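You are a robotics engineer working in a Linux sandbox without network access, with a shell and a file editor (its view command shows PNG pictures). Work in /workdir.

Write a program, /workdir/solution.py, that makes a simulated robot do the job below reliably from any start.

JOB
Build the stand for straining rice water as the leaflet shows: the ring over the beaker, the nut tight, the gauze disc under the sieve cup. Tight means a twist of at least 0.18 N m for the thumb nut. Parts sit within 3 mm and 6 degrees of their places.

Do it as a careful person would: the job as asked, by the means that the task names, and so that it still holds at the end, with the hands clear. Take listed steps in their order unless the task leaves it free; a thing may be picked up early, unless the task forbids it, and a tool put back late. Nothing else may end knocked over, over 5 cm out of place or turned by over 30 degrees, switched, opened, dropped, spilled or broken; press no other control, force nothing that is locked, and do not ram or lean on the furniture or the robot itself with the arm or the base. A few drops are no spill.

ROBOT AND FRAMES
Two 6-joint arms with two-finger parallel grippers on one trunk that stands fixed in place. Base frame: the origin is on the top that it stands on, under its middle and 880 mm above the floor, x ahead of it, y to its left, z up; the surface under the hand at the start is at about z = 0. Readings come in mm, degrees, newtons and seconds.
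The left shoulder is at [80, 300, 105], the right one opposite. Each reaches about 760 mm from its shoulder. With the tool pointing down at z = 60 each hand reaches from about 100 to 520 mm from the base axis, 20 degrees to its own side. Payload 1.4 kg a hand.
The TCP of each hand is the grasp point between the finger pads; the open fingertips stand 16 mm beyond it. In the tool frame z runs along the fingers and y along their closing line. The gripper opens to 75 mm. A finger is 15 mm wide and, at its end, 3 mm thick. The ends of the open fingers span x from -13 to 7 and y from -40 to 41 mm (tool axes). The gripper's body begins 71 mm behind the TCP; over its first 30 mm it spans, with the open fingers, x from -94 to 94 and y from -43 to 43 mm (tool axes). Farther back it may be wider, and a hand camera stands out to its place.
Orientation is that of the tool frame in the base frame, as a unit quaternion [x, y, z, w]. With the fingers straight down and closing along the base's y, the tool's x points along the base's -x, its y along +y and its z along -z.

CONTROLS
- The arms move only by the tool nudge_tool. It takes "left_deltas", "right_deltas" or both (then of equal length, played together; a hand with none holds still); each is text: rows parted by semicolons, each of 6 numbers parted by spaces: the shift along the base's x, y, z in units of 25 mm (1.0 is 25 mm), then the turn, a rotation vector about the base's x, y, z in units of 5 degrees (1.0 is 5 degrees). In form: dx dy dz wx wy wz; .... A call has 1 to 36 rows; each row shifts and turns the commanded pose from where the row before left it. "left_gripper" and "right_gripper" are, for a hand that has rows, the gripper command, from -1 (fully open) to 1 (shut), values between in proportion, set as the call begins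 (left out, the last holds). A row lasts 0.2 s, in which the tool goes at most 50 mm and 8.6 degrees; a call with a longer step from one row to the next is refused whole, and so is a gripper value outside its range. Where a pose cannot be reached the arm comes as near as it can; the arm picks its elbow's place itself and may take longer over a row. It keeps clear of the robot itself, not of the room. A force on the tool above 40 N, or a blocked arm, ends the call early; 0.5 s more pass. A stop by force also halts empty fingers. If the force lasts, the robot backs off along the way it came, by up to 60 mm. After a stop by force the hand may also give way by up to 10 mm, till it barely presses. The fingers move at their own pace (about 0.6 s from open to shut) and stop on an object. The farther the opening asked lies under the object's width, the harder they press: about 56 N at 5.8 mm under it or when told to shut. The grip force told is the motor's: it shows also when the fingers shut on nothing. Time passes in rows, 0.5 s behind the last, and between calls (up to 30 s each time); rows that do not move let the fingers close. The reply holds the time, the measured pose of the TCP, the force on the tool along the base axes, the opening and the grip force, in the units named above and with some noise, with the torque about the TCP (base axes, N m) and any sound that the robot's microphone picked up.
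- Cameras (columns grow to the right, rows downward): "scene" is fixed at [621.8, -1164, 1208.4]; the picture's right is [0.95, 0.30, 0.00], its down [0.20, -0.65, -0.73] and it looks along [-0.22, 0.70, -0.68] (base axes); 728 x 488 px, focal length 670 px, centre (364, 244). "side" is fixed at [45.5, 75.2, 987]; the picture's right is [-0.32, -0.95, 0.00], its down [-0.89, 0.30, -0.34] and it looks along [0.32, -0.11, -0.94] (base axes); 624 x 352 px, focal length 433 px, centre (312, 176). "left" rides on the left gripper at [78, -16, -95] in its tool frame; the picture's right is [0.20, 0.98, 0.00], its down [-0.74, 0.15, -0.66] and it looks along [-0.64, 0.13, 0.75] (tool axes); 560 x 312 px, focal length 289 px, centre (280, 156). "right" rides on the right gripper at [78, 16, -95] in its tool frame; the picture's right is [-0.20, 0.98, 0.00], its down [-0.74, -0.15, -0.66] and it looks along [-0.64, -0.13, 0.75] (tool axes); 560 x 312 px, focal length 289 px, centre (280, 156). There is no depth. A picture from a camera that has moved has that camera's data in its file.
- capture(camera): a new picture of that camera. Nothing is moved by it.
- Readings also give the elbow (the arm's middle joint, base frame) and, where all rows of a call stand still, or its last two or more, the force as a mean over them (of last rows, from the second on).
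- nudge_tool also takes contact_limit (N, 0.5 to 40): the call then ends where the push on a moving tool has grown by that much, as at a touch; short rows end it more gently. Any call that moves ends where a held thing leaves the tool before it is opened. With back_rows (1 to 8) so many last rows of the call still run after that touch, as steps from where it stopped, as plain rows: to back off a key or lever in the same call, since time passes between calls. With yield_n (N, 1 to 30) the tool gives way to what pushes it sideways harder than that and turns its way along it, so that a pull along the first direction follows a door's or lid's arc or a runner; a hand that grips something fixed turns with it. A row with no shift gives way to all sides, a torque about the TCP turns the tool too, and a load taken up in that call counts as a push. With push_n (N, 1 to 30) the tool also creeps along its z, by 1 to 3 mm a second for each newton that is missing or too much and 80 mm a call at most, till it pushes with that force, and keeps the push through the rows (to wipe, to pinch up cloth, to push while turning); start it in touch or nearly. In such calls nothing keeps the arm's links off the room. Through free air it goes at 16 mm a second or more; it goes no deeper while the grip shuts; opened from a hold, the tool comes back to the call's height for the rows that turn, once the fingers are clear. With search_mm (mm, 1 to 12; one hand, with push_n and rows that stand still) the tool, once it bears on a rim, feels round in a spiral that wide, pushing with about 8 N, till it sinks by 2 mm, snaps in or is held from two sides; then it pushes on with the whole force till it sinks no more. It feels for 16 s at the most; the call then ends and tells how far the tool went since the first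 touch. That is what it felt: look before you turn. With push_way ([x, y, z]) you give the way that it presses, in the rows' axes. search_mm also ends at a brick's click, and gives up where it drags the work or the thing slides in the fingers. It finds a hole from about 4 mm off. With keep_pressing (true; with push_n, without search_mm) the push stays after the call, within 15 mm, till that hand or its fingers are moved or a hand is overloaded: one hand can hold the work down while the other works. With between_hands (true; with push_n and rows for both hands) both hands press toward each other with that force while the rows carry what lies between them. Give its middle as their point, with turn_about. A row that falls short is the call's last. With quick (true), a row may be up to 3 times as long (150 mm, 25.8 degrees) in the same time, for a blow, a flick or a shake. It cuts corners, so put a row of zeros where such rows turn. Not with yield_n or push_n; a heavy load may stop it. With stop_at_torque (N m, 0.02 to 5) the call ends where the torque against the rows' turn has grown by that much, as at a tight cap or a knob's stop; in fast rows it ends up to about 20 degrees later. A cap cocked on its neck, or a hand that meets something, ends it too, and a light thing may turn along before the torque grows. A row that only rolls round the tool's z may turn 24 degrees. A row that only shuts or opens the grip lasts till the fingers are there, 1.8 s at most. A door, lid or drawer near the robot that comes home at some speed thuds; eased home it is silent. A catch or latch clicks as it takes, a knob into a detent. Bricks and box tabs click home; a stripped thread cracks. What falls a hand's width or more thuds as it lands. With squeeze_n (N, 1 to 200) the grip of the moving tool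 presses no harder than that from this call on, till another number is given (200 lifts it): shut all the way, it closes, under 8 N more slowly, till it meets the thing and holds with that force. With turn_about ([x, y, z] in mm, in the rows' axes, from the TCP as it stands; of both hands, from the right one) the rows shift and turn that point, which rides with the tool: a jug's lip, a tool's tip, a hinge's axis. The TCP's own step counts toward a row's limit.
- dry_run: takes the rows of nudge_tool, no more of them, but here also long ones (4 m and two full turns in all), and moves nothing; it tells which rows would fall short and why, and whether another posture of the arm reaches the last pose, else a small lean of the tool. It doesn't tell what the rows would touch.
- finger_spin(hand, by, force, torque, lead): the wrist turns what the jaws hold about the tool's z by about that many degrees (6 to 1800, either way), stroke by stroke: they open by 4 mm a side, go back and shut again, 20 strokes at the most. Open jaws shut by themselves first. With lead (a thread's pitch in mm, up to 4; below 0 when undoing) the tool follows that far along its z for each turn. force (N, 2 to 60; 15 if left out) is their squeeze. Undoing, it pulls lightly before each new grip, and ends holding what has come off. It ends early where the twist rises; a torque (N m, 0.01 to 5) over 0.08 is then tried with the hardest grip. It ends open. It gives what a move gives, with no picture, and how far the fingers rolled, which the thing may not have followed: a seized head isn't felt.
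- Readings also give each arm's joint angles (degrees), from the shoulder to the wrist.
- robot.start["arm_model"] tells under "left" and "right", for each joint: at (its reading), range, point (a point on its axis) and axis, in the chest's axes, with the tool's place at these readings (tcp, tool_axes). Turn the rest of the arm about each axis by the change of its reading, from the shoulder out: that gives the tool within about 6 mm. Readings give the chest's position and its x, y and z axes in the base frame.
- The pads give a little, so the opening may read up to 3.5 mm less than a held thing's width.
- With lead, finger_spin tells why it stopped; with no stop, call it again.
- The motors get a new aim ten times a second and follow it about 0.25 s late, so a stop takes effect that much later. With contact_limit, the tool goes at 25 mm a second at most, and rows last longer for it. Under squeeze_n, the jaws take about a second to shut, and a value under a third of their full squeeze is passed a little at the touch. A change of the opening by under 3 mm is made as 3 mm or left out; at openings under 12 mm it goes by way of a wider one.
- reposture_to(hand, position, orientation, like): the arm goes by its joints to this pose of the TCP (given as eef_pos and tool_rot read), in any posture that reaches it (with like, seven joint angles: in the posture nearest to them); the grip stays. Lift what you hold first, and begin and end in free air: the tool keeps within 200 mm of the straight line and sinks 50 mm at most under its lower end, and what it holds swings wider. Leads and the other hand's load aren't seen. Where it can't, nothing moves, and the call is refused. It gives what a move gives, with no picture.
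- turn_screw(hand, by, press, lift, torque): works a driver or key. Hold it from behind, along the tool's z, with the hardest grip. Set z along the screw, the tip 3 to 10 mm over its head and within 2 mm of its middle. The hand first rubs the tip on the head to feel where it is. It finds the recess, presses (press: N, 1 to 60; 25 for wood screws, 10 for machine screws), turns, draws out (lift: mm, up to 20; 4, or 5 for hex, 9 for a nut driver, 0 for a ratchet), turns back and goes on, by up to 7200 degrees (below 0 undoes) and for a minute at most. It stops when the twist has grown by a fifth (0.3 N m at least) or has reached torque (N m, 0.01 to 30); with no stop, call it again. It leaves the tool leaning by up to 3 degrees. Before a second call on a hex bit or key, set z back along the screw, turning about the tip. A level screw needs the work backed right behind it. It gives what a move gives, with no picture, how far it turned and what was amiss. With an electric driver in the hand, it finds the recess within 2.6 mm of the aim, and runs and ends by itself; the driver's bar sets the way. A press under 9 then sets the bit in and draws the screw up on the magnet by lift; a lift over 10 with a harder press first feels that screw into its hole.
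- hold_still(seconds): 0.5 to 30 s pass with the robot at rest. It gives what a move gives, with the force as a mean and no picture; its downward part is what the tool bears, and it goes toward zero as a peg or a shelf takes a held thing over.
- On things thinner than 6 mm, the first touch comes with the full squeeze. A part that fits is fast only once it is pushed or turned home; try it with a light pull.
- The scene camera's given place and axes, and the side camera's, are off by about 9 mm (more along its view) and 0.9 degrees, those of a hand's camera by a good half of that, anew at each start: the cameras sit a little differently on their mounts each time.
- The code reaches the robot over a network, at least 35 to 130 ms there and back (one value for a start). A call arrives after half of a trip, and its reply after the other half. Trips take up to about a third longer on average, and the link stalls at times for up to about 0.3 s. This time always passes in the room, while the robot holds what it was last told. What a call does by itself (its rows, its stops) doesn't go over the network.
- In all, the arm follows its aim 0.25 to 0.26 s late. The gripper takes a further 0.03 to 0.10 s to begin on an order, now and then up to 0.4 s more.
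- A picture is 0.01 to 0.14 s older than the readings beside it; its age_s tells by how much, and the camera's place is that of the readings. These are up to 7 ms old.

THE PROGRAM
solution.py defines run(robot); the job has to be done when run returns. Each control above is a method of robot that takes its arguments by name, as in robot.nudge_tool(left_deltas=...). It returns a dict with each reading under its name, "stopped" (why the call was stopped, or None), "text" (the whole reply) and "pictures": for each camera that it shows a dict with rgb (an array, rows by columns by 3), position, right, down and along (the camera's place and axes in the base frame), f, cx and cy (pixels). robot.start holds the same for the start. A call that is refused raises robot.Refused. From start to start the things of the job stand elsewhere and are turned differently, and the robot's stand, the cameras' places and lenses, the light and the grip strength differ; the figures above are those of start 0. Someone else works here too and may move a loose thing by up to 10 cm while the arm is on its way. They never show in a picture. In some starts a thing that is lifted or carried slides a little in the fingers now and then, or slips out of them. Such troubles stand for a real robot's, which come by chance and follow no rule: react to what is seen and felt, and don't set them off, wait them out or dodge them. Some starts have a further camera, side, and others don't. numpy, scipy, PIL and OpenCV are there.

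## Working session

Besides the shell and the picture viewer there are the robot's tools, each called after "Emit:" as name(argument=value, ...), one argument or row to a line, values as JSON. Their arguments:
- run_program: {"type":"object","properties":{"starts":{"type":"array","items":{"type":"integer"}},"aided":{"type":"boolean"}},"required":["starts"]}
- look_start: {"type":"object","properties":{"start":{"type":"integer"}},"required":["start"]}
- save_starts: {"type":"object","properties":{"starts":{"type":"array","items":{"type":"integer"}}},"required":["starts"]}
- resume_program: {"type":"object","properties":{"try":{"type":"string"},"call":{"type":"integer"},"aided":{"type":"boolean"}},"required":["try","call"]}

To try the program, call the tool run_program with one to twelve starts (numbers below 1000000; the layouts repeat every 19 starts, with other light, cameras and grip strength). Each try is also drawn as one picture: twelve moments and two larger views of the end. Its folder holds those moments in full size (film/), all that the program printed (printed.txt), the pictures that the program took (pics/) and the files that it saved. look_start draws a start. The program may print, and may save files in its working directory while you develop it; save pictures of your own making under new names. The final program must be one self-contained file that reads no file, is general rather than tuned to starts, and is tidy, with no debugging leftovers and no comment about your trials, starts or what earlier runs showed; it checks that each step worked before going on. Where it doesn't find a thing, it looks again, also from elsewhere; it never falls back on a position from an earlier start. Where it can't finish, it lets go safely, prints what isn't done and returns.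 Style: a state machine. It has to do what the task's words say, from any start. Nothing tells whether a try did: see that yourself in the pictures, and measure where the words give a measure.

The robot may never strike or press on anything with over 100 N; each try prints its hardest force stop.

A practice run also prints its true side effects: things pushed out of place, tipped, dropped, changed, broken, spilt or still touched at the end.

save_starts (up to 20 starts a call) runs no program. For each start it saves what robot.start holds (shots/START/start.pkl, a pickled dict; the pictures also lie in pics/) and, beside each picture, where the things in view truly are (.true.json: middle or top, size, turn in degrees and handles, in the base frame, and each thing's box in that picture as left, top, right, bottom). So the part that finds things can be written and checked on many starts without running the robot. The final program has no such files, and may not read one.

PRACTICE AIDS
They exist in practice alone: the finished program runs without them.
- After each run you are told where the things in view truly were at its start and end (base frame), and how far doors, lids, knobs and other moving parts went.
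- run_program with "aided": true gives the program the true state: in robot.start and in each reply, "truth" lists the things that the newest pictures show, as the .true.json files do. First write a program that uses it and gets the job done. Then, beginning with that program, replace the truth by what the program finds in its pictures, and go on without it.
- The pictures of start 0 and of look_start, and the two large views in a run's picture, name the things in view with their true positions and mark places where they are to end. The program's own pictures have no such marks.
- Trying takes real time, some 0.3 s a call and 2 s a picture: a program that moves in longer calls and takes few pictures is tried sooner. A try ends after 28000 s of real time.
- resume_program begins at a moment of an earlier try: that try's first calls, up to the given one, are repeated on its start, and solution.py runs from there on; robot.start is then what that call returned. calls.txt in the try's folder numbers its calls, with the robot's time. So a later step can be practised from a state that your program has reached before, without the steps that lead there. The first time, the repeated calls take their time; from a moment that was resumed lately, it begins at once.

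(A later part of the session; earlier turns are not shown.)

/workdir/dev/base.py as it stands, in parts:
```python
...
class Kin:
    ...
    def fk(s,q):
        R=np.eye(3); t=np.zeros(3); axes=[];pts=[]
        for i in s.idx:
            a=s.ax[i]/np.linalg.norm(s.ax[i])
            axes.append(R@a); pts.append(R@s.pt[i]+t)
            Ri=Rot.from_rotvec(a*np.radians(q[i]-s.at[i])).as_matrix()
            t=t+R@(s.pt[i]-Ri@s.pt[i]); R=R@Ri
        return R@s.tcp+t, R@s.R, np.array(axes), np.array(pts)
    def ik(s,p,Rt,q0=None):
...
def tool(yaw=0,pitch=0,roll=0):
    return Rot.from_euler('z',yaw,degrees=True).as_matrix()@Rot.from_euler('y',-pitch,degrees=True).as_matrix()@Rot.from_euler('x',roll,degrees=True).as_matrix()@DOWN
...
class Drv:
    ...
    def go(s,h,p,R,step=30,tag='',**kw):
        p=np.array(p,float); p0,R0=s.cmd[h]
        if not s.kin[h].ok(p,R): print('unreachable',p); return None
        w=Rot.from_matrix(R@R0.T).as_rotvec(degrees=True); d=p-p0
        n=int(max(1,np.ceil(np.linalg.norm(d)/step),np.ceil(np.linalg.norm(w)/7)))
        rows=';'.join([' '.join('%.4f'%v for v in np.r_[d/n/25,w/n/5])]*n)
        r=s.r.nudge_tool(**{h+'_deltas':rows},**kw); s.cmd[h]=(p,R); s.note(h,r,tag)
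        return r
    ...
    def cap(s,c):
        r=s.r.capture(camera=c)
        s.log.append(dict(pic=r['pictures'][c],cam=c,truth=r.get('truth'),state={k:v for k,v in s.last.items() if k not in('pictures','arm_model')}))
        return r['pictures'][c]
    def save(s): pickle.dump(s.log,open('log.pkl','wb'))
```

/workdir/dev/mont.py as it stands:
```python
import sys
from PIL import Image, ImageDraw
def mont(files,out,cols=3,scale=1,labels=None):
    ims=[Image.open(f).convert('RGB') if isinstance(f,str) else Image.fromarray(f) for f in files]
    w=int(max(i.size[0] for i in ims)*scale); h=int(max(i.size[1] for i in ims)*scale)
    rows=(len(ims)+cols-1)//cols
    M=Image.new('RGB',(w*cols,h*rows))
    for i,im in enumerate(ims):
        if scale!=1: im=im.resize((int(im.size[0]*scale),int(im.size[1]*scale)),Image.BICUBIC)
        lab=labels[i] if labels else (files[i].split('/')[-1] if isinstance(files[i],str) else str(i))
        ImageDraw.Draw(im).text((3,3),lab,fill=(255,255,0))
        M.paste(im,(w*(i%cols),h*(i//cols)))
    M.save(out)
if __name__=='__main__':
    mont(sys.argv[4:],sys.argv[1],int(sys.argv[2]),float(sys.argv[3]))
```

View /workdir/v/a.png

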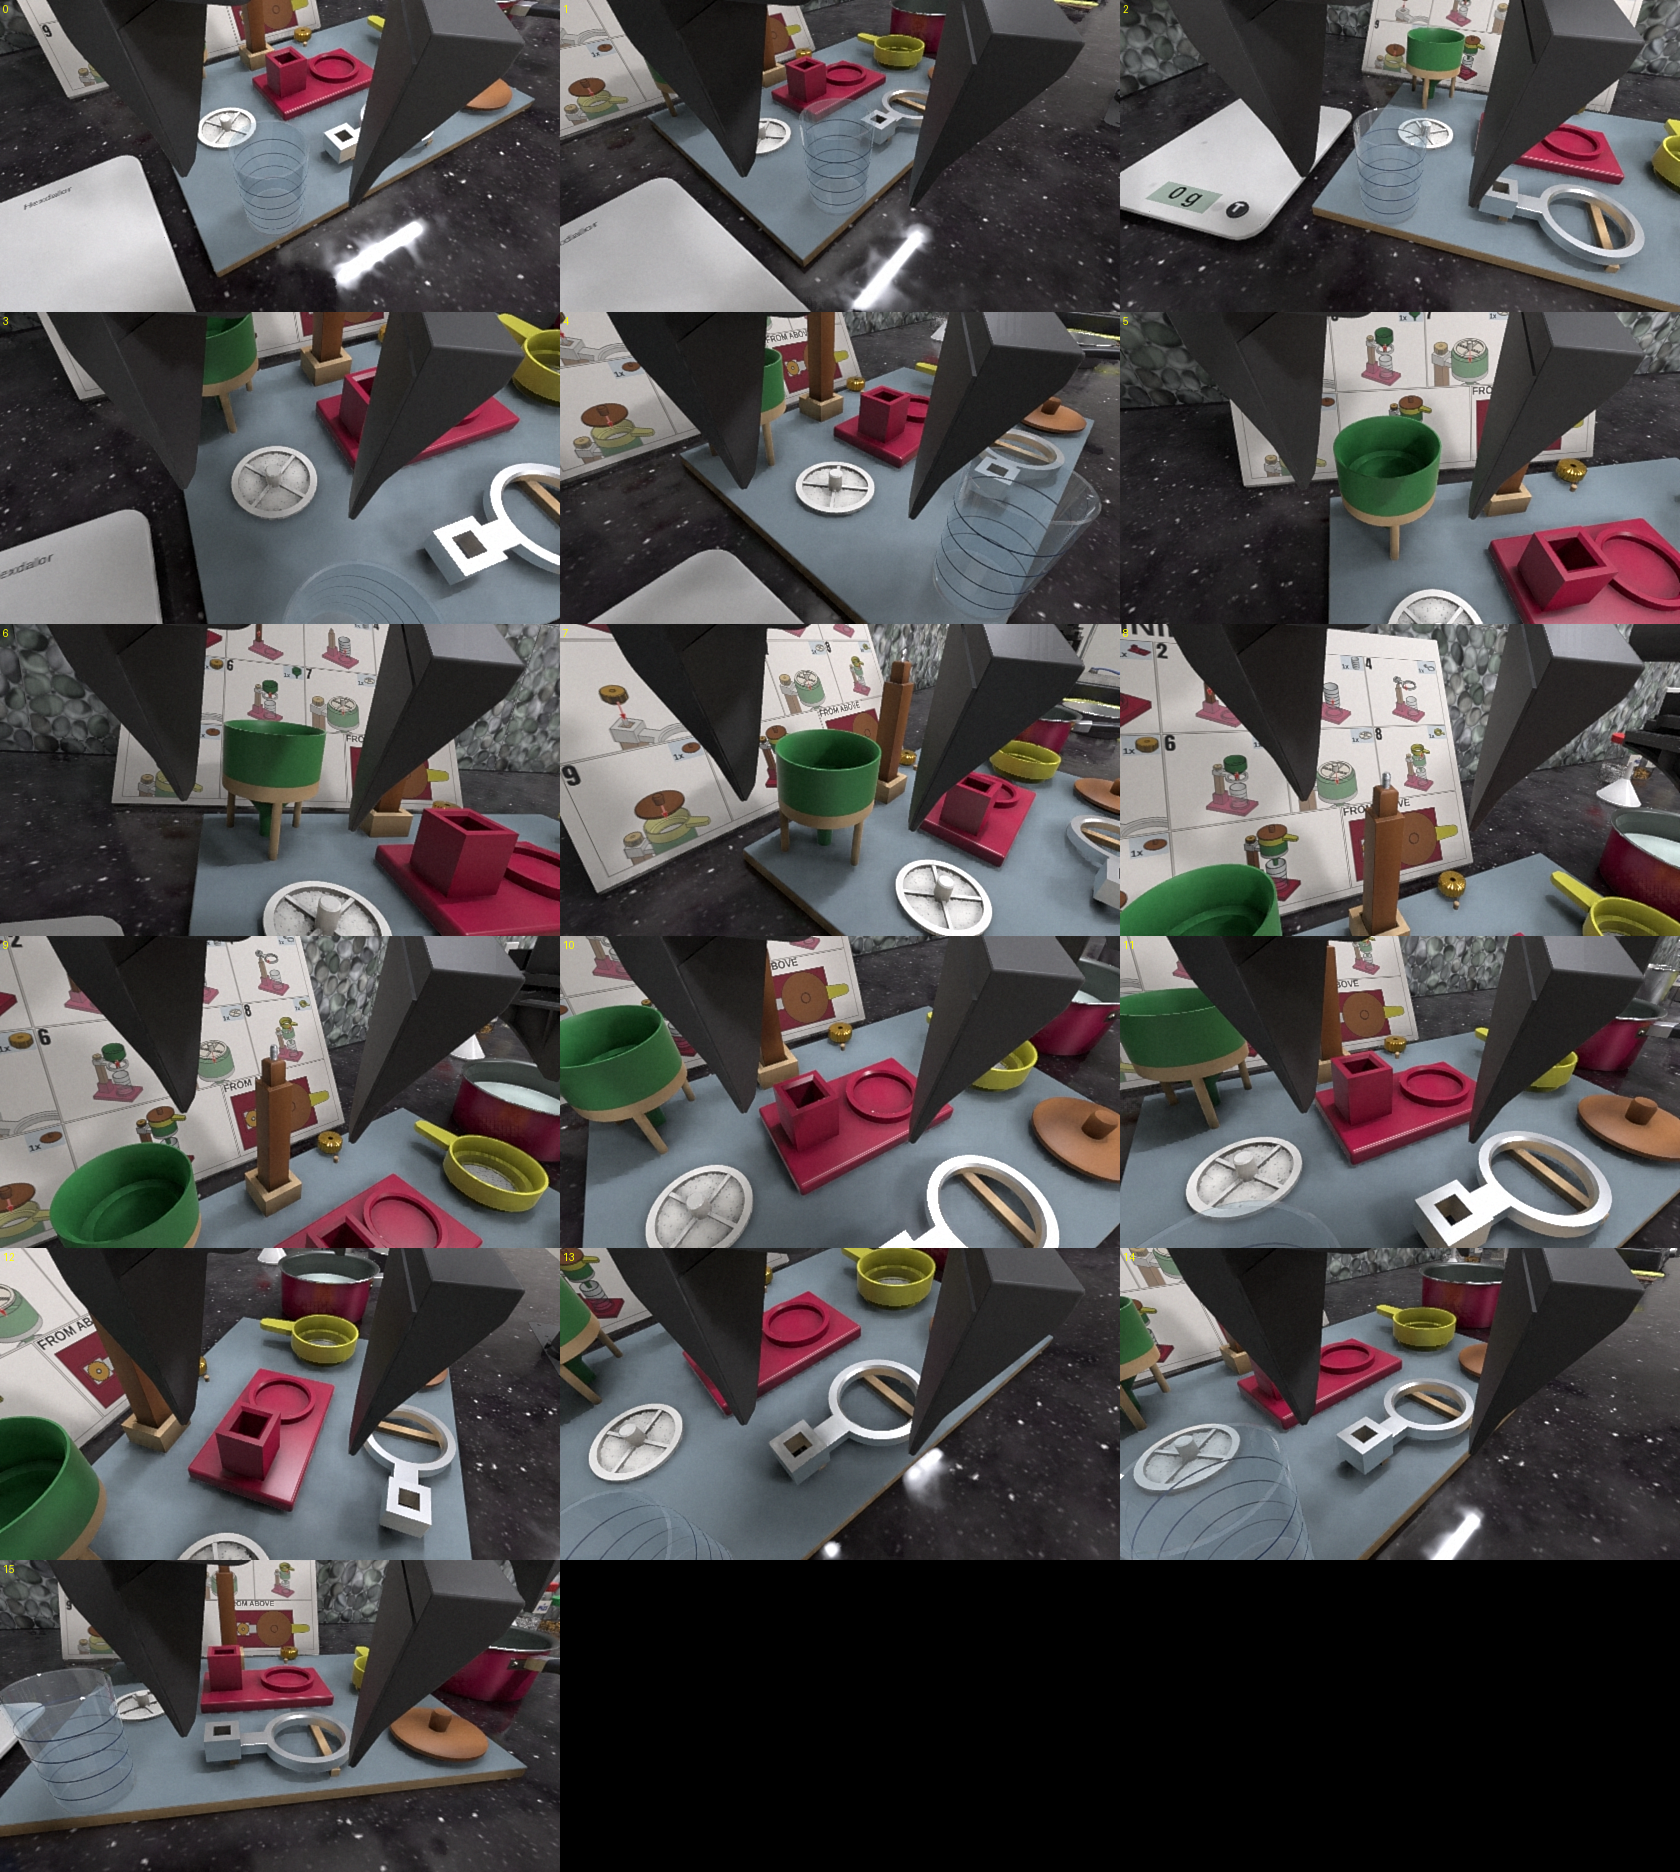

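View /workdir/v/b.png

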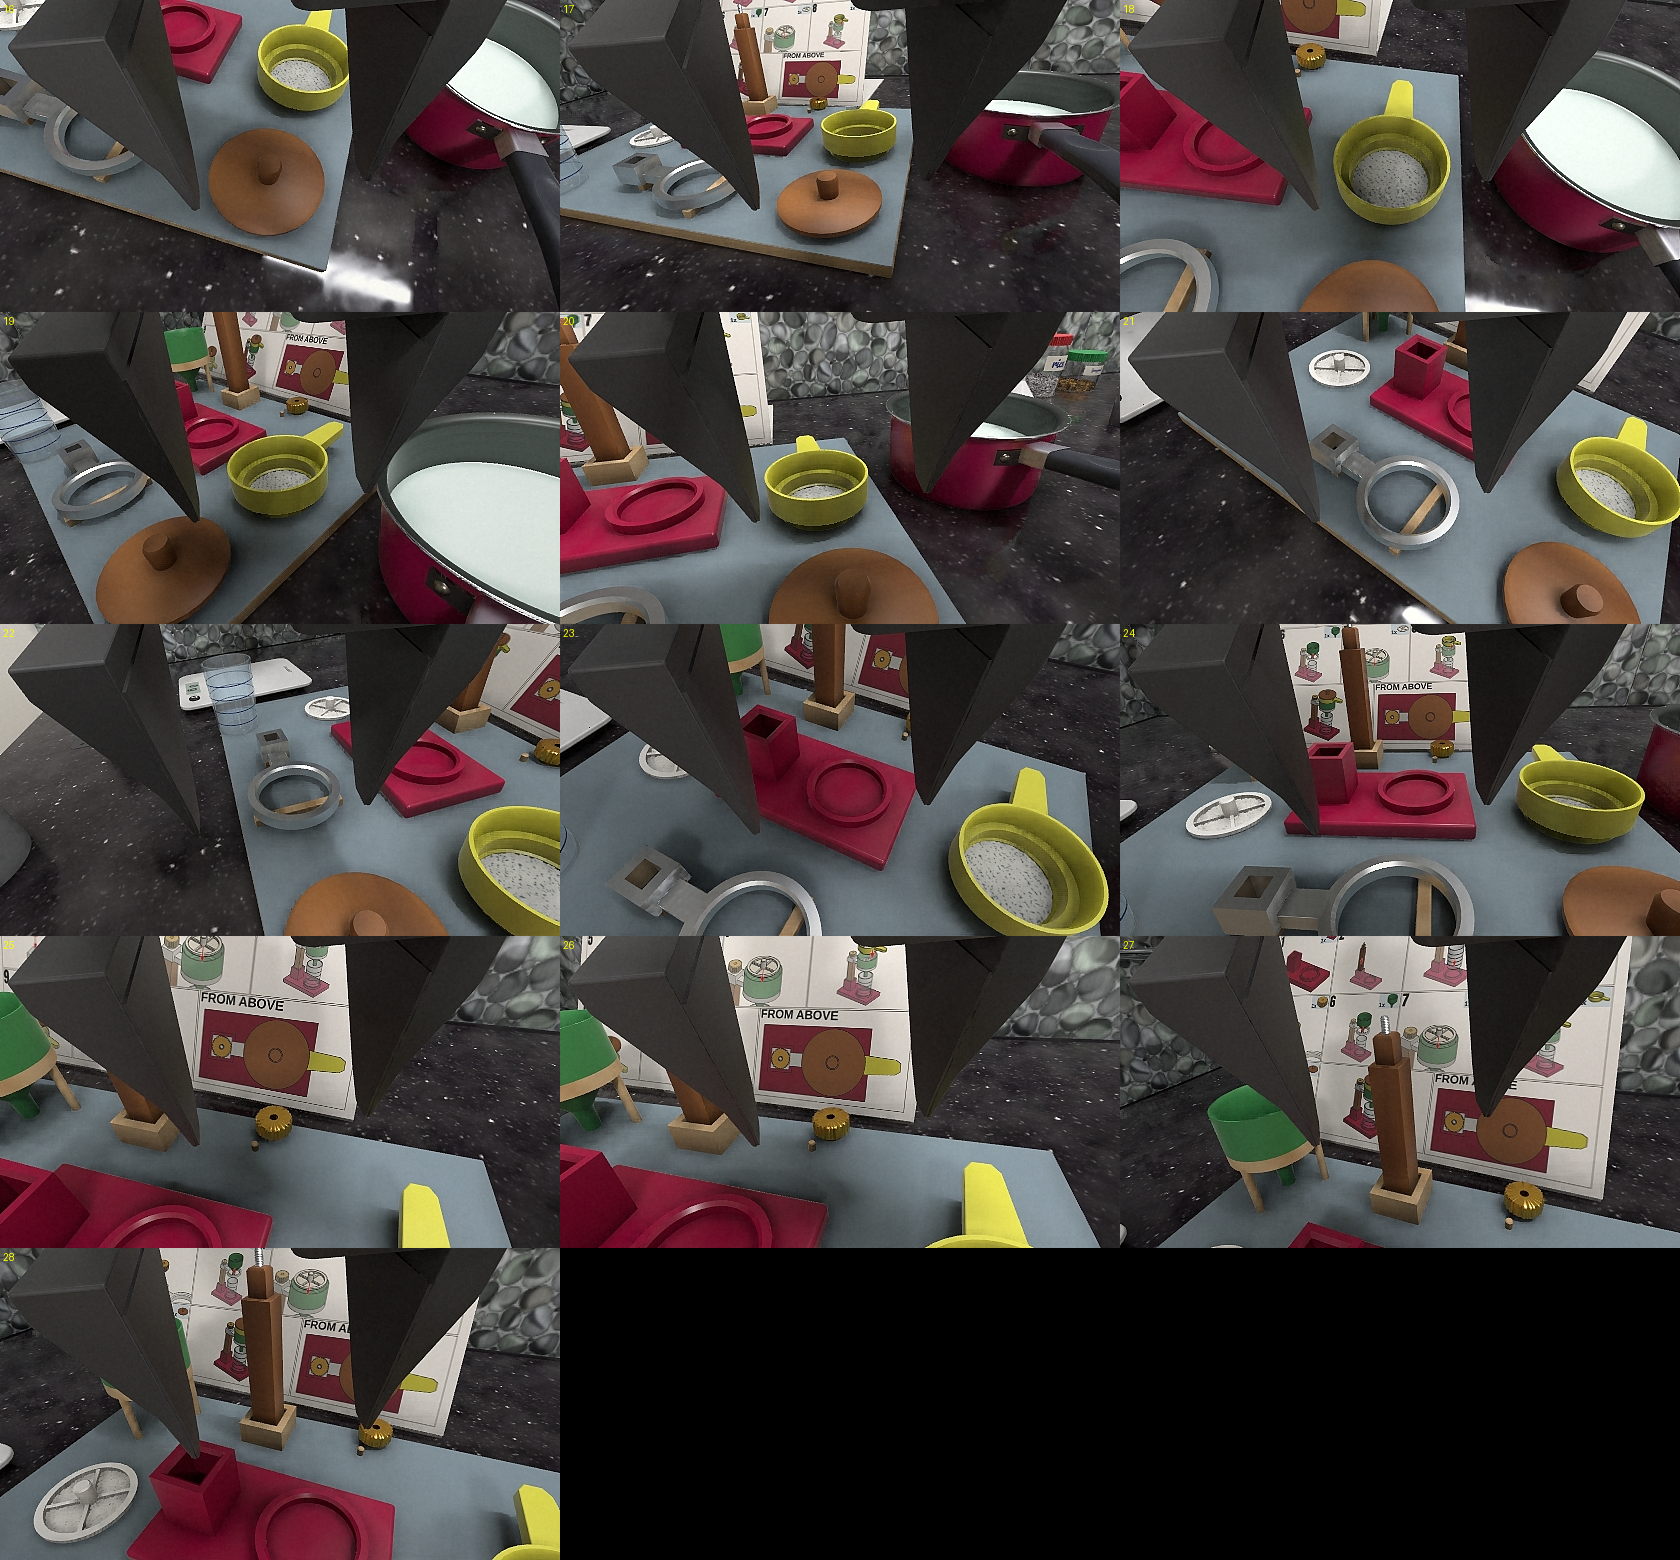

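```bash
cd /workdir; cat dev/base.py > solution.py; cat >> solution.py <<'E'
def run(robot):
    D=Drv(robot); h='right'; k=D.kin[h]; rec=[]
    D.go(h,[340,-290,200],tool(0,20))
    p=np.array([380,-80,190.]); R=tool(35,25)
    D.go(h,p,R)
    q0,_=k.ik(p,R); sg=np.array([1,1,0,1,1,1,1.])
    amp=np.array([.25,.35,0,.35,.6,.4,.6])
    def goq(q,tag):
        x,Rq,_,_=k.fk(q); r=D.go(h,x,Rq,tag=tag)
        rec.append((tag,q.copy(),r[h+'_eef_pos'],r[h+'_tool_rot'],r[h+'_joint angles'],r['t'],r[h+'_force']))
    for i in list(range(0,9))+list(range(7,-9,-1))+list(range(-7,1)):
        goq(q0+amp*i,'ramp')
    for i in range(3):
        r=robot.hold_still(seconds=1.0); rec.append(('hold',q0.copy(),r[h+'_eef_pos'],r[h+'_tool_rot'],r[h+'_joint angles'],r['t'],r[h+'_force']))
    goq(q0+amp*25,'big')
    for i in range(4):
        r=robot.hold_still(seconds=0.5); rec.append(('hold',q0+amp*25,r[h+'_eef_pos'],r[h+'_tool_rot'],r[h+'_joint angles'],r['t'],r[h+'_force']))
    goq(q0,'big')
    for i in range(4):
        r=robot.hold_still(seconds=0.5); rec.append(('hold',q0.copy(),r[h+'_eef_pos'],r[h+'_tool_rot'],r[h+'_joint angles'],r['t'],r[h+'_force']))
    pickle.dump(rec,open('rec.pkl','wb'))
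    # push test on the foot, fingers shut
    D.go(h,[375,-100,150],tool(40,10),right_gripper=1)
    D.go(h,[385,-95,60],tool(40,10)); D.go(h,[385,-95,38],tool(40,10),step=8); D.cap(h)
    for y in (-80,-70,-60,-50,-40):
        r=D.go(h,[385,y,38],tool(40,10),step=5); 
    D.cap(h)
    D.go(h,[385,-95,38],tool(40,10)); D.go(h,[375,-100,150],tool(40,10))
    D.save()
E
```

```text
(no output)
```

Emit:
run_program(
  starts=[25],
  aided=true,
)

```text
start 25: the program ran to its end; ended at 59 s after 60 calls; force stops 0; side effects: none; picture: runs/006_start25/film.png
truly, at the start (base frame, mm): square post middle [503.0, 35.0, 91.0], turned -90.0 degrees; measuring beaker middle [260.0, 138.0, 55.0], turned 158.0 degrees; ring arm middle [285.0, -5.0, 30.0], turned -90.0 degrees; filter cone middle [490.0, 150.0, 60.0], turned -90.0 degrees; gauze disc middle [386.0, 133.0, 21.0], turned -54.0 degrees; sieve cup middle [415.0, -157.0, 29.0], turned 0.0 degrees; sieve lid middle [285.0, -157.0, 28.0], turned -90.0 degrees; thumb nut middle [524.0, -59.0, 20.0], turned -45.0 degrees; saucepan middle [353.0, -321.0, 42.0], turned -175.0 degrees; kitchen scale middle [290.0, 315.0, 9.0], turned -88.0 degrees; kitchen scale tare button middle [206.0, 257.0, 19.0], slid to -0.0 (shut 0.0, open 2.0); plastic jar middle [455.0, 488.0, 309.0], turned -90.0 degrees; steel bowl middle [325.0, -565.0, 26.0], turned -90.0 degrees; stand foot middle [405.0, -5.0, 40.0], turned -90.0 degrees; strainer parts board middle [385.0, -5.0, 35.0], turned -90.0 degrees; strainer leaflet middle [664.0, 85.0, 133.0], turned -92.0 degrees
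truly, at the end (base frame, mm): square post middle [503.0, 35.0, 91.0], turned -90.0 degrees; measuring beaker middle [260.0, 138.0, 55.0], turned 158.0 degrees; ring arm middle [285.0, -4.0, 30.0], turned -90.0 degrees; filter cone middle [490.0, 150.0, 60.0], turned -90.0 degrees; gauze disc middle [386.0, 133.0, 21.0], turned -54.0 degrees; sieve cup middle [415.0, -157.0, 29.0], turned 0.0 degrees; sieve lid middle [285.0, -157.0, 28.0], turned -90.0 degrees; thumb nut middle [524.0, -59.0, 20.0], turned -45.0 degrees; stand foot middle [405.0, -5.0, 40.0], turned -90.0 degrees; kitchen scale middle [290.0, 315.0, 9.0], turned -88.0 degrees; strainer parts board middle [385.0, -5.0, 35.0], turned -90.0 degrees; kitchen scale tare button middle [206.0, 257.0, 19.0], slid to -0.0 (shut 0.0, open 2.0); saucepan middle [353.0, -321.0, 42.0], turned -175.0 degrees; plastic jar middle [455.0, 488.0, 309.0], turned -90.0 degrees; strainer leaflet middle [664.0, 85.0, 133.0], turned -92.0 degrees; steel tumbler middle [715.0, 500.0, 288.0], turned 10.0 degrees
truly, parts that move: kitchen scale tare button slides from 0 (shut) to 2 (open) mm: -0 at the start, -0 to -0 on the way, -0 at the end
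 0.8, -0.7] w 75.0
ramp right cmd [397.4 -75.8 220.4] d [ -5.5  -2.9 -16.9] dR [-2.4  3.1 -0.9] None 22.4 F [0.5, 0.2, -1.1] w 75.0
ramp right cmd [400.1 -75.3 225.9] d [ -6.   -3.3 -18.6] dR [-2.4  3.3 -1. ] None 23.2 F [-0.6, 1.0, -0.5] w 75.0
ramp right cmd [402.8 -74.9 231.4] d [ -4.8  -2.9 -18.5] dR [-2.1  3.2 -0.9] None 24.2 F [-0.8, 1.1, -0.7] w 75.0
ramp right cmd [400.1 -75.3 225.9] d [ -2.2  -2.5 -13.1] dR [-1.5  2.1 -0.3] None 25.0 F [0.0, -0.4, -1.2] w 75.0
ramp right cmd [397.4 -75.8 220.4] d [ 0.2 -1.5 -7.7] dR [-0.8  1.1  0.2] None 25.8 F [0.3, 1.8, -0.1] w 75.0
ramp right cmd [394.6 -76.4 215.1] d [ 2.2  0.2 -2.7] dR [-0.  -0.   0.8] None 26.6 F [0.4, 0.6, -0.9] w 75.0
ramp right cmd [391.8 -77.  209.9] d [4.6 1.2 2.3] dR [ 0.8 -1.1  1. ] None 27.4 F [1.0, -1.0, 0.8] w 75.0
ramp right cmd [388.9 -77.6 204.8] d [6.  1.1 6.4] dR [ 1.3 -1.6  0.8] None 28.2 F [-0.5, -1.1, -0.1] w 75.0
ramp right cmd [386.  -78.4 199.7] d [ 6.9  1.6 10.4] dR [ 1.8 -2.2  0.8] None 29.0 F [-0.6, -0.4, 0.0] w 75.0
ramp right cmd [383.  -79.1 194.8] d [ 6.8  1.5 12.5] dR [ 2.1 -2.5  0.9] None 29.8 F [0.0, -0.8, 0.6] w 75.0
ramp right cmd [380. -80. 190.] d [ 6.8  1.6 14. ] dR [ 2.2 -2.8  0.6] None 30.6 F [-0.5, 0.2, 0.8] w 75.0
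big right cmd [ 298.4 -117.7  105.4] d [5.9 5.6 6.3] dR [ 2.8 -1.5  0.9] None 37.1 F [0.4, -0.6, 1.3] w 75.0
big right cmd [380. -80. 190.] d [ -8.3  -9.2 -18.4] dR [-3.2  3.4 -1.4] None 43.0 F [0.1, 1.0, -0.1] w 75.0
 right cmd [ 375. -100.  150.] d [ 0.1  1.4 -2.8] dR [ 0.3 -1.6 -1.2] None 48.6 F [-3.2, -1.7, -1.7] w 0.0
 right cmd [385. -95.  60.] d [-5.3 -2.  11.2] dR [-0.8 -0.  -0.6] None 50.0 F [-0.2, 0.7, 0.8] w 0.0
 right cmd [385. -95.  38.] d [-1.6  0.1 11.9] dR [-0.3 -0.7 -0.6] None 51.2 F [-0.3, 0.2, 0.9] w 0.0
 right cmd [385. -80.  38.] d [-3.1 -9.6  3.2] dR [-0.8 -0.1 -0. ] None 52.5 F [-2.9, -2.5, -1.1] w 0.0
 right cmd [385. -70.  38.] d [ 0.5 -5.9  5.3] dR [-0.1 -0.8  0.2] None 53.5 F [-1.6, -1.7, 0.0] w 0.0
 right cmd [385. -60.  38.] d [ 1.4 -9.1  5.5] dR [-0.3 -1.   0.2] None 54.5 F [-3.6, -3.7, 1.0] w 0.0
 right cmd [385. -50.  38.] d [  1.6 -14.1   5.6] dR [-0.9 -0.7 -0.1] None 55.5 F [-2.4, -4.9, 1.1] w 0.0
 right cmd [385. -40.  38.] d [  1.1 -23.    5.8] dR [-3.  -0.5 -0.3] None 56.4 F [-2.9, -6.6, 1.2] w 0.0
 right cmd [385. -95.  38.] d [ 4.3 13.5  4.8] dR [ 2.  -0.8 -1. ] None 57.5 F [1.8, 1.6, 1.5] w 0.0
 right cmd [ 375. -100.  150.] d [  3.9   6.9 -14. ] dR [ 0.8  0.3 -0.3] None 58.9 F [-0.3, -0.2, -0.1] w 0.0
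```

```bash
cd /workdir; cat > dev/t3.py <<'E'
import sys; sys.path.insert(0,'dev')
from base import *
np.set_printoptions(precision=2,suppress=True,linewidth=200)
rec=pickle.load(open(sys.argv[1]+'/rec.pkl','rb'))
d=pickle.load(open('shots/25/start.pkl','rb')); k=Kin(d['arm_model']['right'])
q0=rec[0][1]
for tag,qc,p,quat,qa,t,F in rec:
    q,_=k.ik(np.array(p),Rot.from_quat(quat).as_matrix(),qa)
    print(tag,t,'%.2f'%(qc-q0)[1],'q',(q-q0)[k.idx],'err',(q-qc)[k.idx],F)
E
python3 dev/t3.py $(ls -d runs/* | tail -1)
```

```text
ramp 4.4 0.00 q [-0.68 -1.48  2.03  0.71  0.37  0.74] err [-0.68 -1.48  2.03  0.71  0.37  0.74] [-2.6, -1.7, -2.1]
ramp 5.2 0.35 q [-0.53 -1.34  2.16  0.67  0.34  0.78] err [-0.78 -1.69  1.81  0.07 -0.06  0.18] [-0.6, -1.7, -0.2]
ramp 6.1 0.70 q [-0.28 -0.97  2.05  0.75  0.28  0.72] err [-0.78 -1.67  1.35 -0.45 -0.52 -0.48] [-1.3, -1.7, -0.7]
ramp 7.2 1.05 q [ 0.57 -0.44  2.08  0.73  0.75  1.24] err [-0.18 -1.49  1.03 -1.07 -0.45 -0.56] [-0.5, -1.0, -0.7]
ramp 8.0 1.40 q [0.61 0.09 2.11 0.81 0.86 1.55] err [-0.39 -1.31  0.71 -1.59 -0.74 -0.85] [-1.2, -1.3, -1.0]
ramp 8.8 1.75 q [1.   0.12 2.16 0.95 1.34 2.11] err [-0.25 -1.63  0.41 -2.05 -0.66 -0.89] [-0.5, -0.7, 0.0]
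ramp 9.6 2.10 q [1.11 0.65 2.13 1.78 1.74 2.6 ] err [-0.39 -1.45  0.03 -1.82 -0.66 -1.  ] [-1.2, -0.3, 0.6]
ramp 10.4 2.45 q [1.23 1.56 2.05 3.07 1.87 3.19] err [-0.52 -0.89 -0.4  -1.13 -0.93 -1.01] [-1.0, -0.2, -0.8]
ramp 11.2 2.80 q [1.37 1.58 2.12 3.37 2.36 3.89] err [-0.63 -1.22 -0.68 -1.43 -0.84 -0.91] [-0.3, -0.6, 0.6]
ramp 12.0 2.45 q [1.36 1.55 2.14 3.48 2.32 3.89] err [-0.39 -0.9  -0.31 -0.72 -0.48 -0.31] [1.5, 0.2, 1.1]
ramp 12.8 2.10 q [1.33 1.54 2.15 3.48 2.31 3.85] err [-0.17 -0.56  0.05 -0.12 -0.09  0.25] [0.3, 0.6, 0.9]
ramp 13.6 1.75 q [1.18 1.55 2.12 3.46 2.14 3.62] err [-0.07 -0.2   0.37  0.46  0.14  0.62] [0.3, -0.3, -1.0]
ramp 14.4 1.40 q [1.16 1.54 2.02 3.49 2.28 3.57] err [0.16 0.14 0.62 1.09 0.68 1.17] [0.6, 0.1, 0.0]
ramp 15.2 1.05 q [1.02 1.31 2.34 2.78 2.11 2.83] err [0.27 0.26 1.29 0.98 0.91 1.03] [1.0, -0.2, -0.3]
ramp 16.0 0.70 q [0.9  1.51 1.93 2.84 1.68 2.38] err [0.4  0.81 1.23 1.64 0.88 1.18] [-0.6, 0.0, -1.4]
ramp 16.8 0.35 q [0.74 1.38 1.89 2.1  1.37 1.75] err [0.49 1.03 1.54 1.5  0.97 1.15] [-0.4, 1.5, -1.2]
ramp 17.6 0.00 q [0.41 1.39 1.21 1.47 0.99 1.04] err [0.41 1.39 1.21 1.47 0.99 1.04] [-0.1, 0.9, -1.1]
ramp 18.4 -0.35 q [0.23 1.33 0.49 1.18 0.58 0.49] err [0.48 1.68 0.84 1.78 0.98 1.09] [-0.4, 0.1, -0.6]
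ramp 19.2 -0.70 q [ 0.04  0.84  0.39  0.25  0.28 -0.11] err [0.54 1.54 1.09 1.45 1.08 1.09] [-0.4, 0.3, -0.7]
ramp 20.0 -1.05 q [-0.32  0.67 -0.06 -0.22 -0.32 -0.64] err [0.43 1.72 0.99 1.58 0.88 1.16] [-0.8, 1.2, 0.6]
ramp 20.8 -1.40 q [-0.79  0.21 -0.24 -0.99 -0.87 -1.72] err [0.21 1.61 1.16 1.41 0.73 0.68] [-0.3, 1.4, -0.7]
ramp 21.6 -1.75 q [-0.95  0.07 -1.15 -1.06 -1.2  -2.23] err [0.3  1.82 0.6  1.94 0.8  0.77] [0.2, 0.8, -0.7]
ramp 22.4 -2.10 q [-1.15 -0.71 -1.17 -2.03 -1.49 -2.62] err [0.35 1.39 0.93 1.57 0.91 0.98] [0.5, 0.2, -1.1]
ramp 23.2 -2.45 q [-1.41 -1.18 -1.11 -2.73 -1.9  -3.21] err [0.34 1.27 1.34 1.47 0.9  0.99] [-0.6, 1.0, -0.5]
ramp 24.2 -2.80 q [-1.81 -1.53 -1.46 -3.58 -2.55 -3.92] err [0.19 1.27 1.34 1.22 0.65 0.88] [-0.8, 1.1, -0.7]
ramp 25.0 -2.45 q [-1.8  -1.55 -1.42 -3.59 -2.58 -4.02] err [-0.05  0.9   1.03  0.61  0.22  0.18] [0.0, -0.4, -1.2]
ramp 25.8 -2.10 q [-1.72 -1.44 -1.57 -3.45 -2.56 -3.95] err [-0.22  0.66  0.53  0.15 -0.16 -0.35] [0.3, 1.8, -0.1]
ramp 26.6 -1.75 q [-1.5  -1.5  -1.41 -3.57 -2.49 -3.9 ] err [-0.25  0.25  0.34 -0.57 -0.49 -0.9 ] [0.4, 0.6, -0.9]
ramp 27.4 -1.40 q [-1.41 -1.54 -1.32 -3.62 -2.37 -3.58] err [-0.41 -0.14  0.08 -1.22 -0.77 -1.18] [1.0, -1.0, 0.8]
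ramp 28.2 -1.05 q [-1.32 -1.42 -1.42 -3.1  -2.04 -2.87] err [-0.57 -0.37 -0.37 -1.3  -0.84 -1.07] [-0.5, -1.1, -0.1]
ramp 29.0 -0.70 q [-1.13 -1.4  -1.36 -2.68 -1.74 -2.36] err [-0.63 -0.7  -0.66 -1.48 -0.94 -1.16] [-0.6, -0.4, 0.0]
ramp 29.8 -0.35 q [-0.9  -1.39 -1.01 -2.16 -1.4  -1.79] err [-0.65 -1.04 -0.66 -1.56 -1.   -1.19] [0.0, -0.8, 0.6]
ramp 30.6 0.00 q [-0.59 -1.2  -0.81 -1.49 -0.79 -0.95] err [-0.59 -1.2  -0.81 -1.49 -0.79 -0.95] [-0.5, 0.2, 0.8]
hold 32.2 0.00 q [-0.57 -1.12 -0.8  -1.32 -0.69 -0.8 ] err [-0.57 -1.12 -0.8  -1.32 -0.69 -0.8 ] [0.0, -1.3, 0.5]
hold 33.8 0.00 q [-0.56 -1.15 -0.71 -1.37 -0.69 -0.79] err [-0.56 -1.15 -0.71 -1.37 -0.69 -0.79] [0.8, 0.0, 1.0]
hold 35.4 0.00 q [-0.53 -1.2  -0.58 -1.46 -0.68 -0.76] err [-0.53 -1.2  -0.58 -1.46 -0.68 -0.76] [0.3, 0.5, 1.2]
big 37.1 8.75 q [ 5.95  7.61  8.03 13.67  8.98 13.72] err [-0.3  -1.14 -0.72 -1.33 -1.02 -1.28] [0.4, -0.6, 1.3]
hold 38.2 8.75 q [ 5.93  7.67  8.12 13.71  9.27 14.31] err [-0.32 -1.08 -0.63 -1.29 -0.73 -0.69] [1.2, 0.6, 1.3]
hold 39.2 8.75 q [ 5.94  7.66  8.17 13.68  9.27 14.32] err [-0.31 -1.09 -0.58 -1.32 -0.73 -0.68] [1.1, 0.8, 0.7]
hold 40.3 8.75 q [ 5.95  7.61  8.26 13.64  9.26 14.32] err [-0.3  -1.14 -0.49 -1.36 -0.74 -0.68] [-0.3, -0.2, 0.7]
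hold 41.4 8.75 q [ 5.96  7.59  8.3  13.62  9.26 14.33] err [-0.29 -1.16 -0.45 -1.38 -0.74 -0.67] [-0.2, -0.3, 0.8]
big 43.0 0.00 q [-0.02  0.95  2.12  1.59  1.2   0.98] err [-0.02  0.95  2.12  1.59  1.2   0.98] [0.1, 1.0, -0.1]
hold 44.1 0.00 q [0.02 0.91 2.09 1.13 0.67 0.45] err [0.02 0.91 2.09 1.13 0.67 0.45] [-0.8, 0.0, -1.0]
hold 45.2 0.00 q [-0.04  0.91  2.03  1.16  0.54  0.42] err [-0.04  0.91  2.03  1.16  0.54  0.42] [0.3, -0.9, -1.0]
hold 46.3 0.00 q [-0.05  0.94  1.94  1.22  0.53  0.41] err [-0.05  0.94  1.94  1.22  0.53  0.41] [0.4, 0.0, -1.2]
hold 47.4 0.00 q [-0.04  0.87  1.96  1.17  0.57  0.41] err [-0.04  0.87  1.96  1.17  0.57  0.41] [-0.2, 0.4, -1.4]
```

```bash
cd /workdir; cat > dev/crop.py <<'E'
import sys; sys.path.insert(0,'/workdir/dev')
from mont import *; import pickle, numpy as np, cv2
def crops(ims,spec,out,cols=4,size=440,gamma=0.8):
    o=[];lab=[]
    for i,x,y,r in spec:
        im=ims[i]; M=np.array([[size/(2*r),0,-(x-r)*size/(2*r)],[0,size/(2*r),-(y-r)*size/(2*r)]])
        c=cv2.warpAffine(im,M,(size,size),flags=cv2.INTER_CUBIC)
        o.append((255*(c/255.)**gamma).astype(np.uint8)); lab.append(str(i))
    mont(o,out,cols,1,lab)
if __name__=='__main__':
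    L=[e for e in pickle.load(open('/workdir/runs/005_start25/log.pkl','rb')) if 'pic' in e]
    ims=[np.ascontiguousarray(e['pic']['rgb'][::-1,::-1]) for e in L]
    crops(ims,[(6,465,230,65),(12,260,190,75),(8,265,185,45),(27,268,115,45),(26,270,190,30),(13,245,195,50),(24,150,270,70),(15,270,180,80),(6,275,165,80),(5,265,160,70),(19,280,160,70),(17,270,205,60)],'/workdir/v/a.png')
E
python3 dev/crop.py
```

```text
(no output)
```

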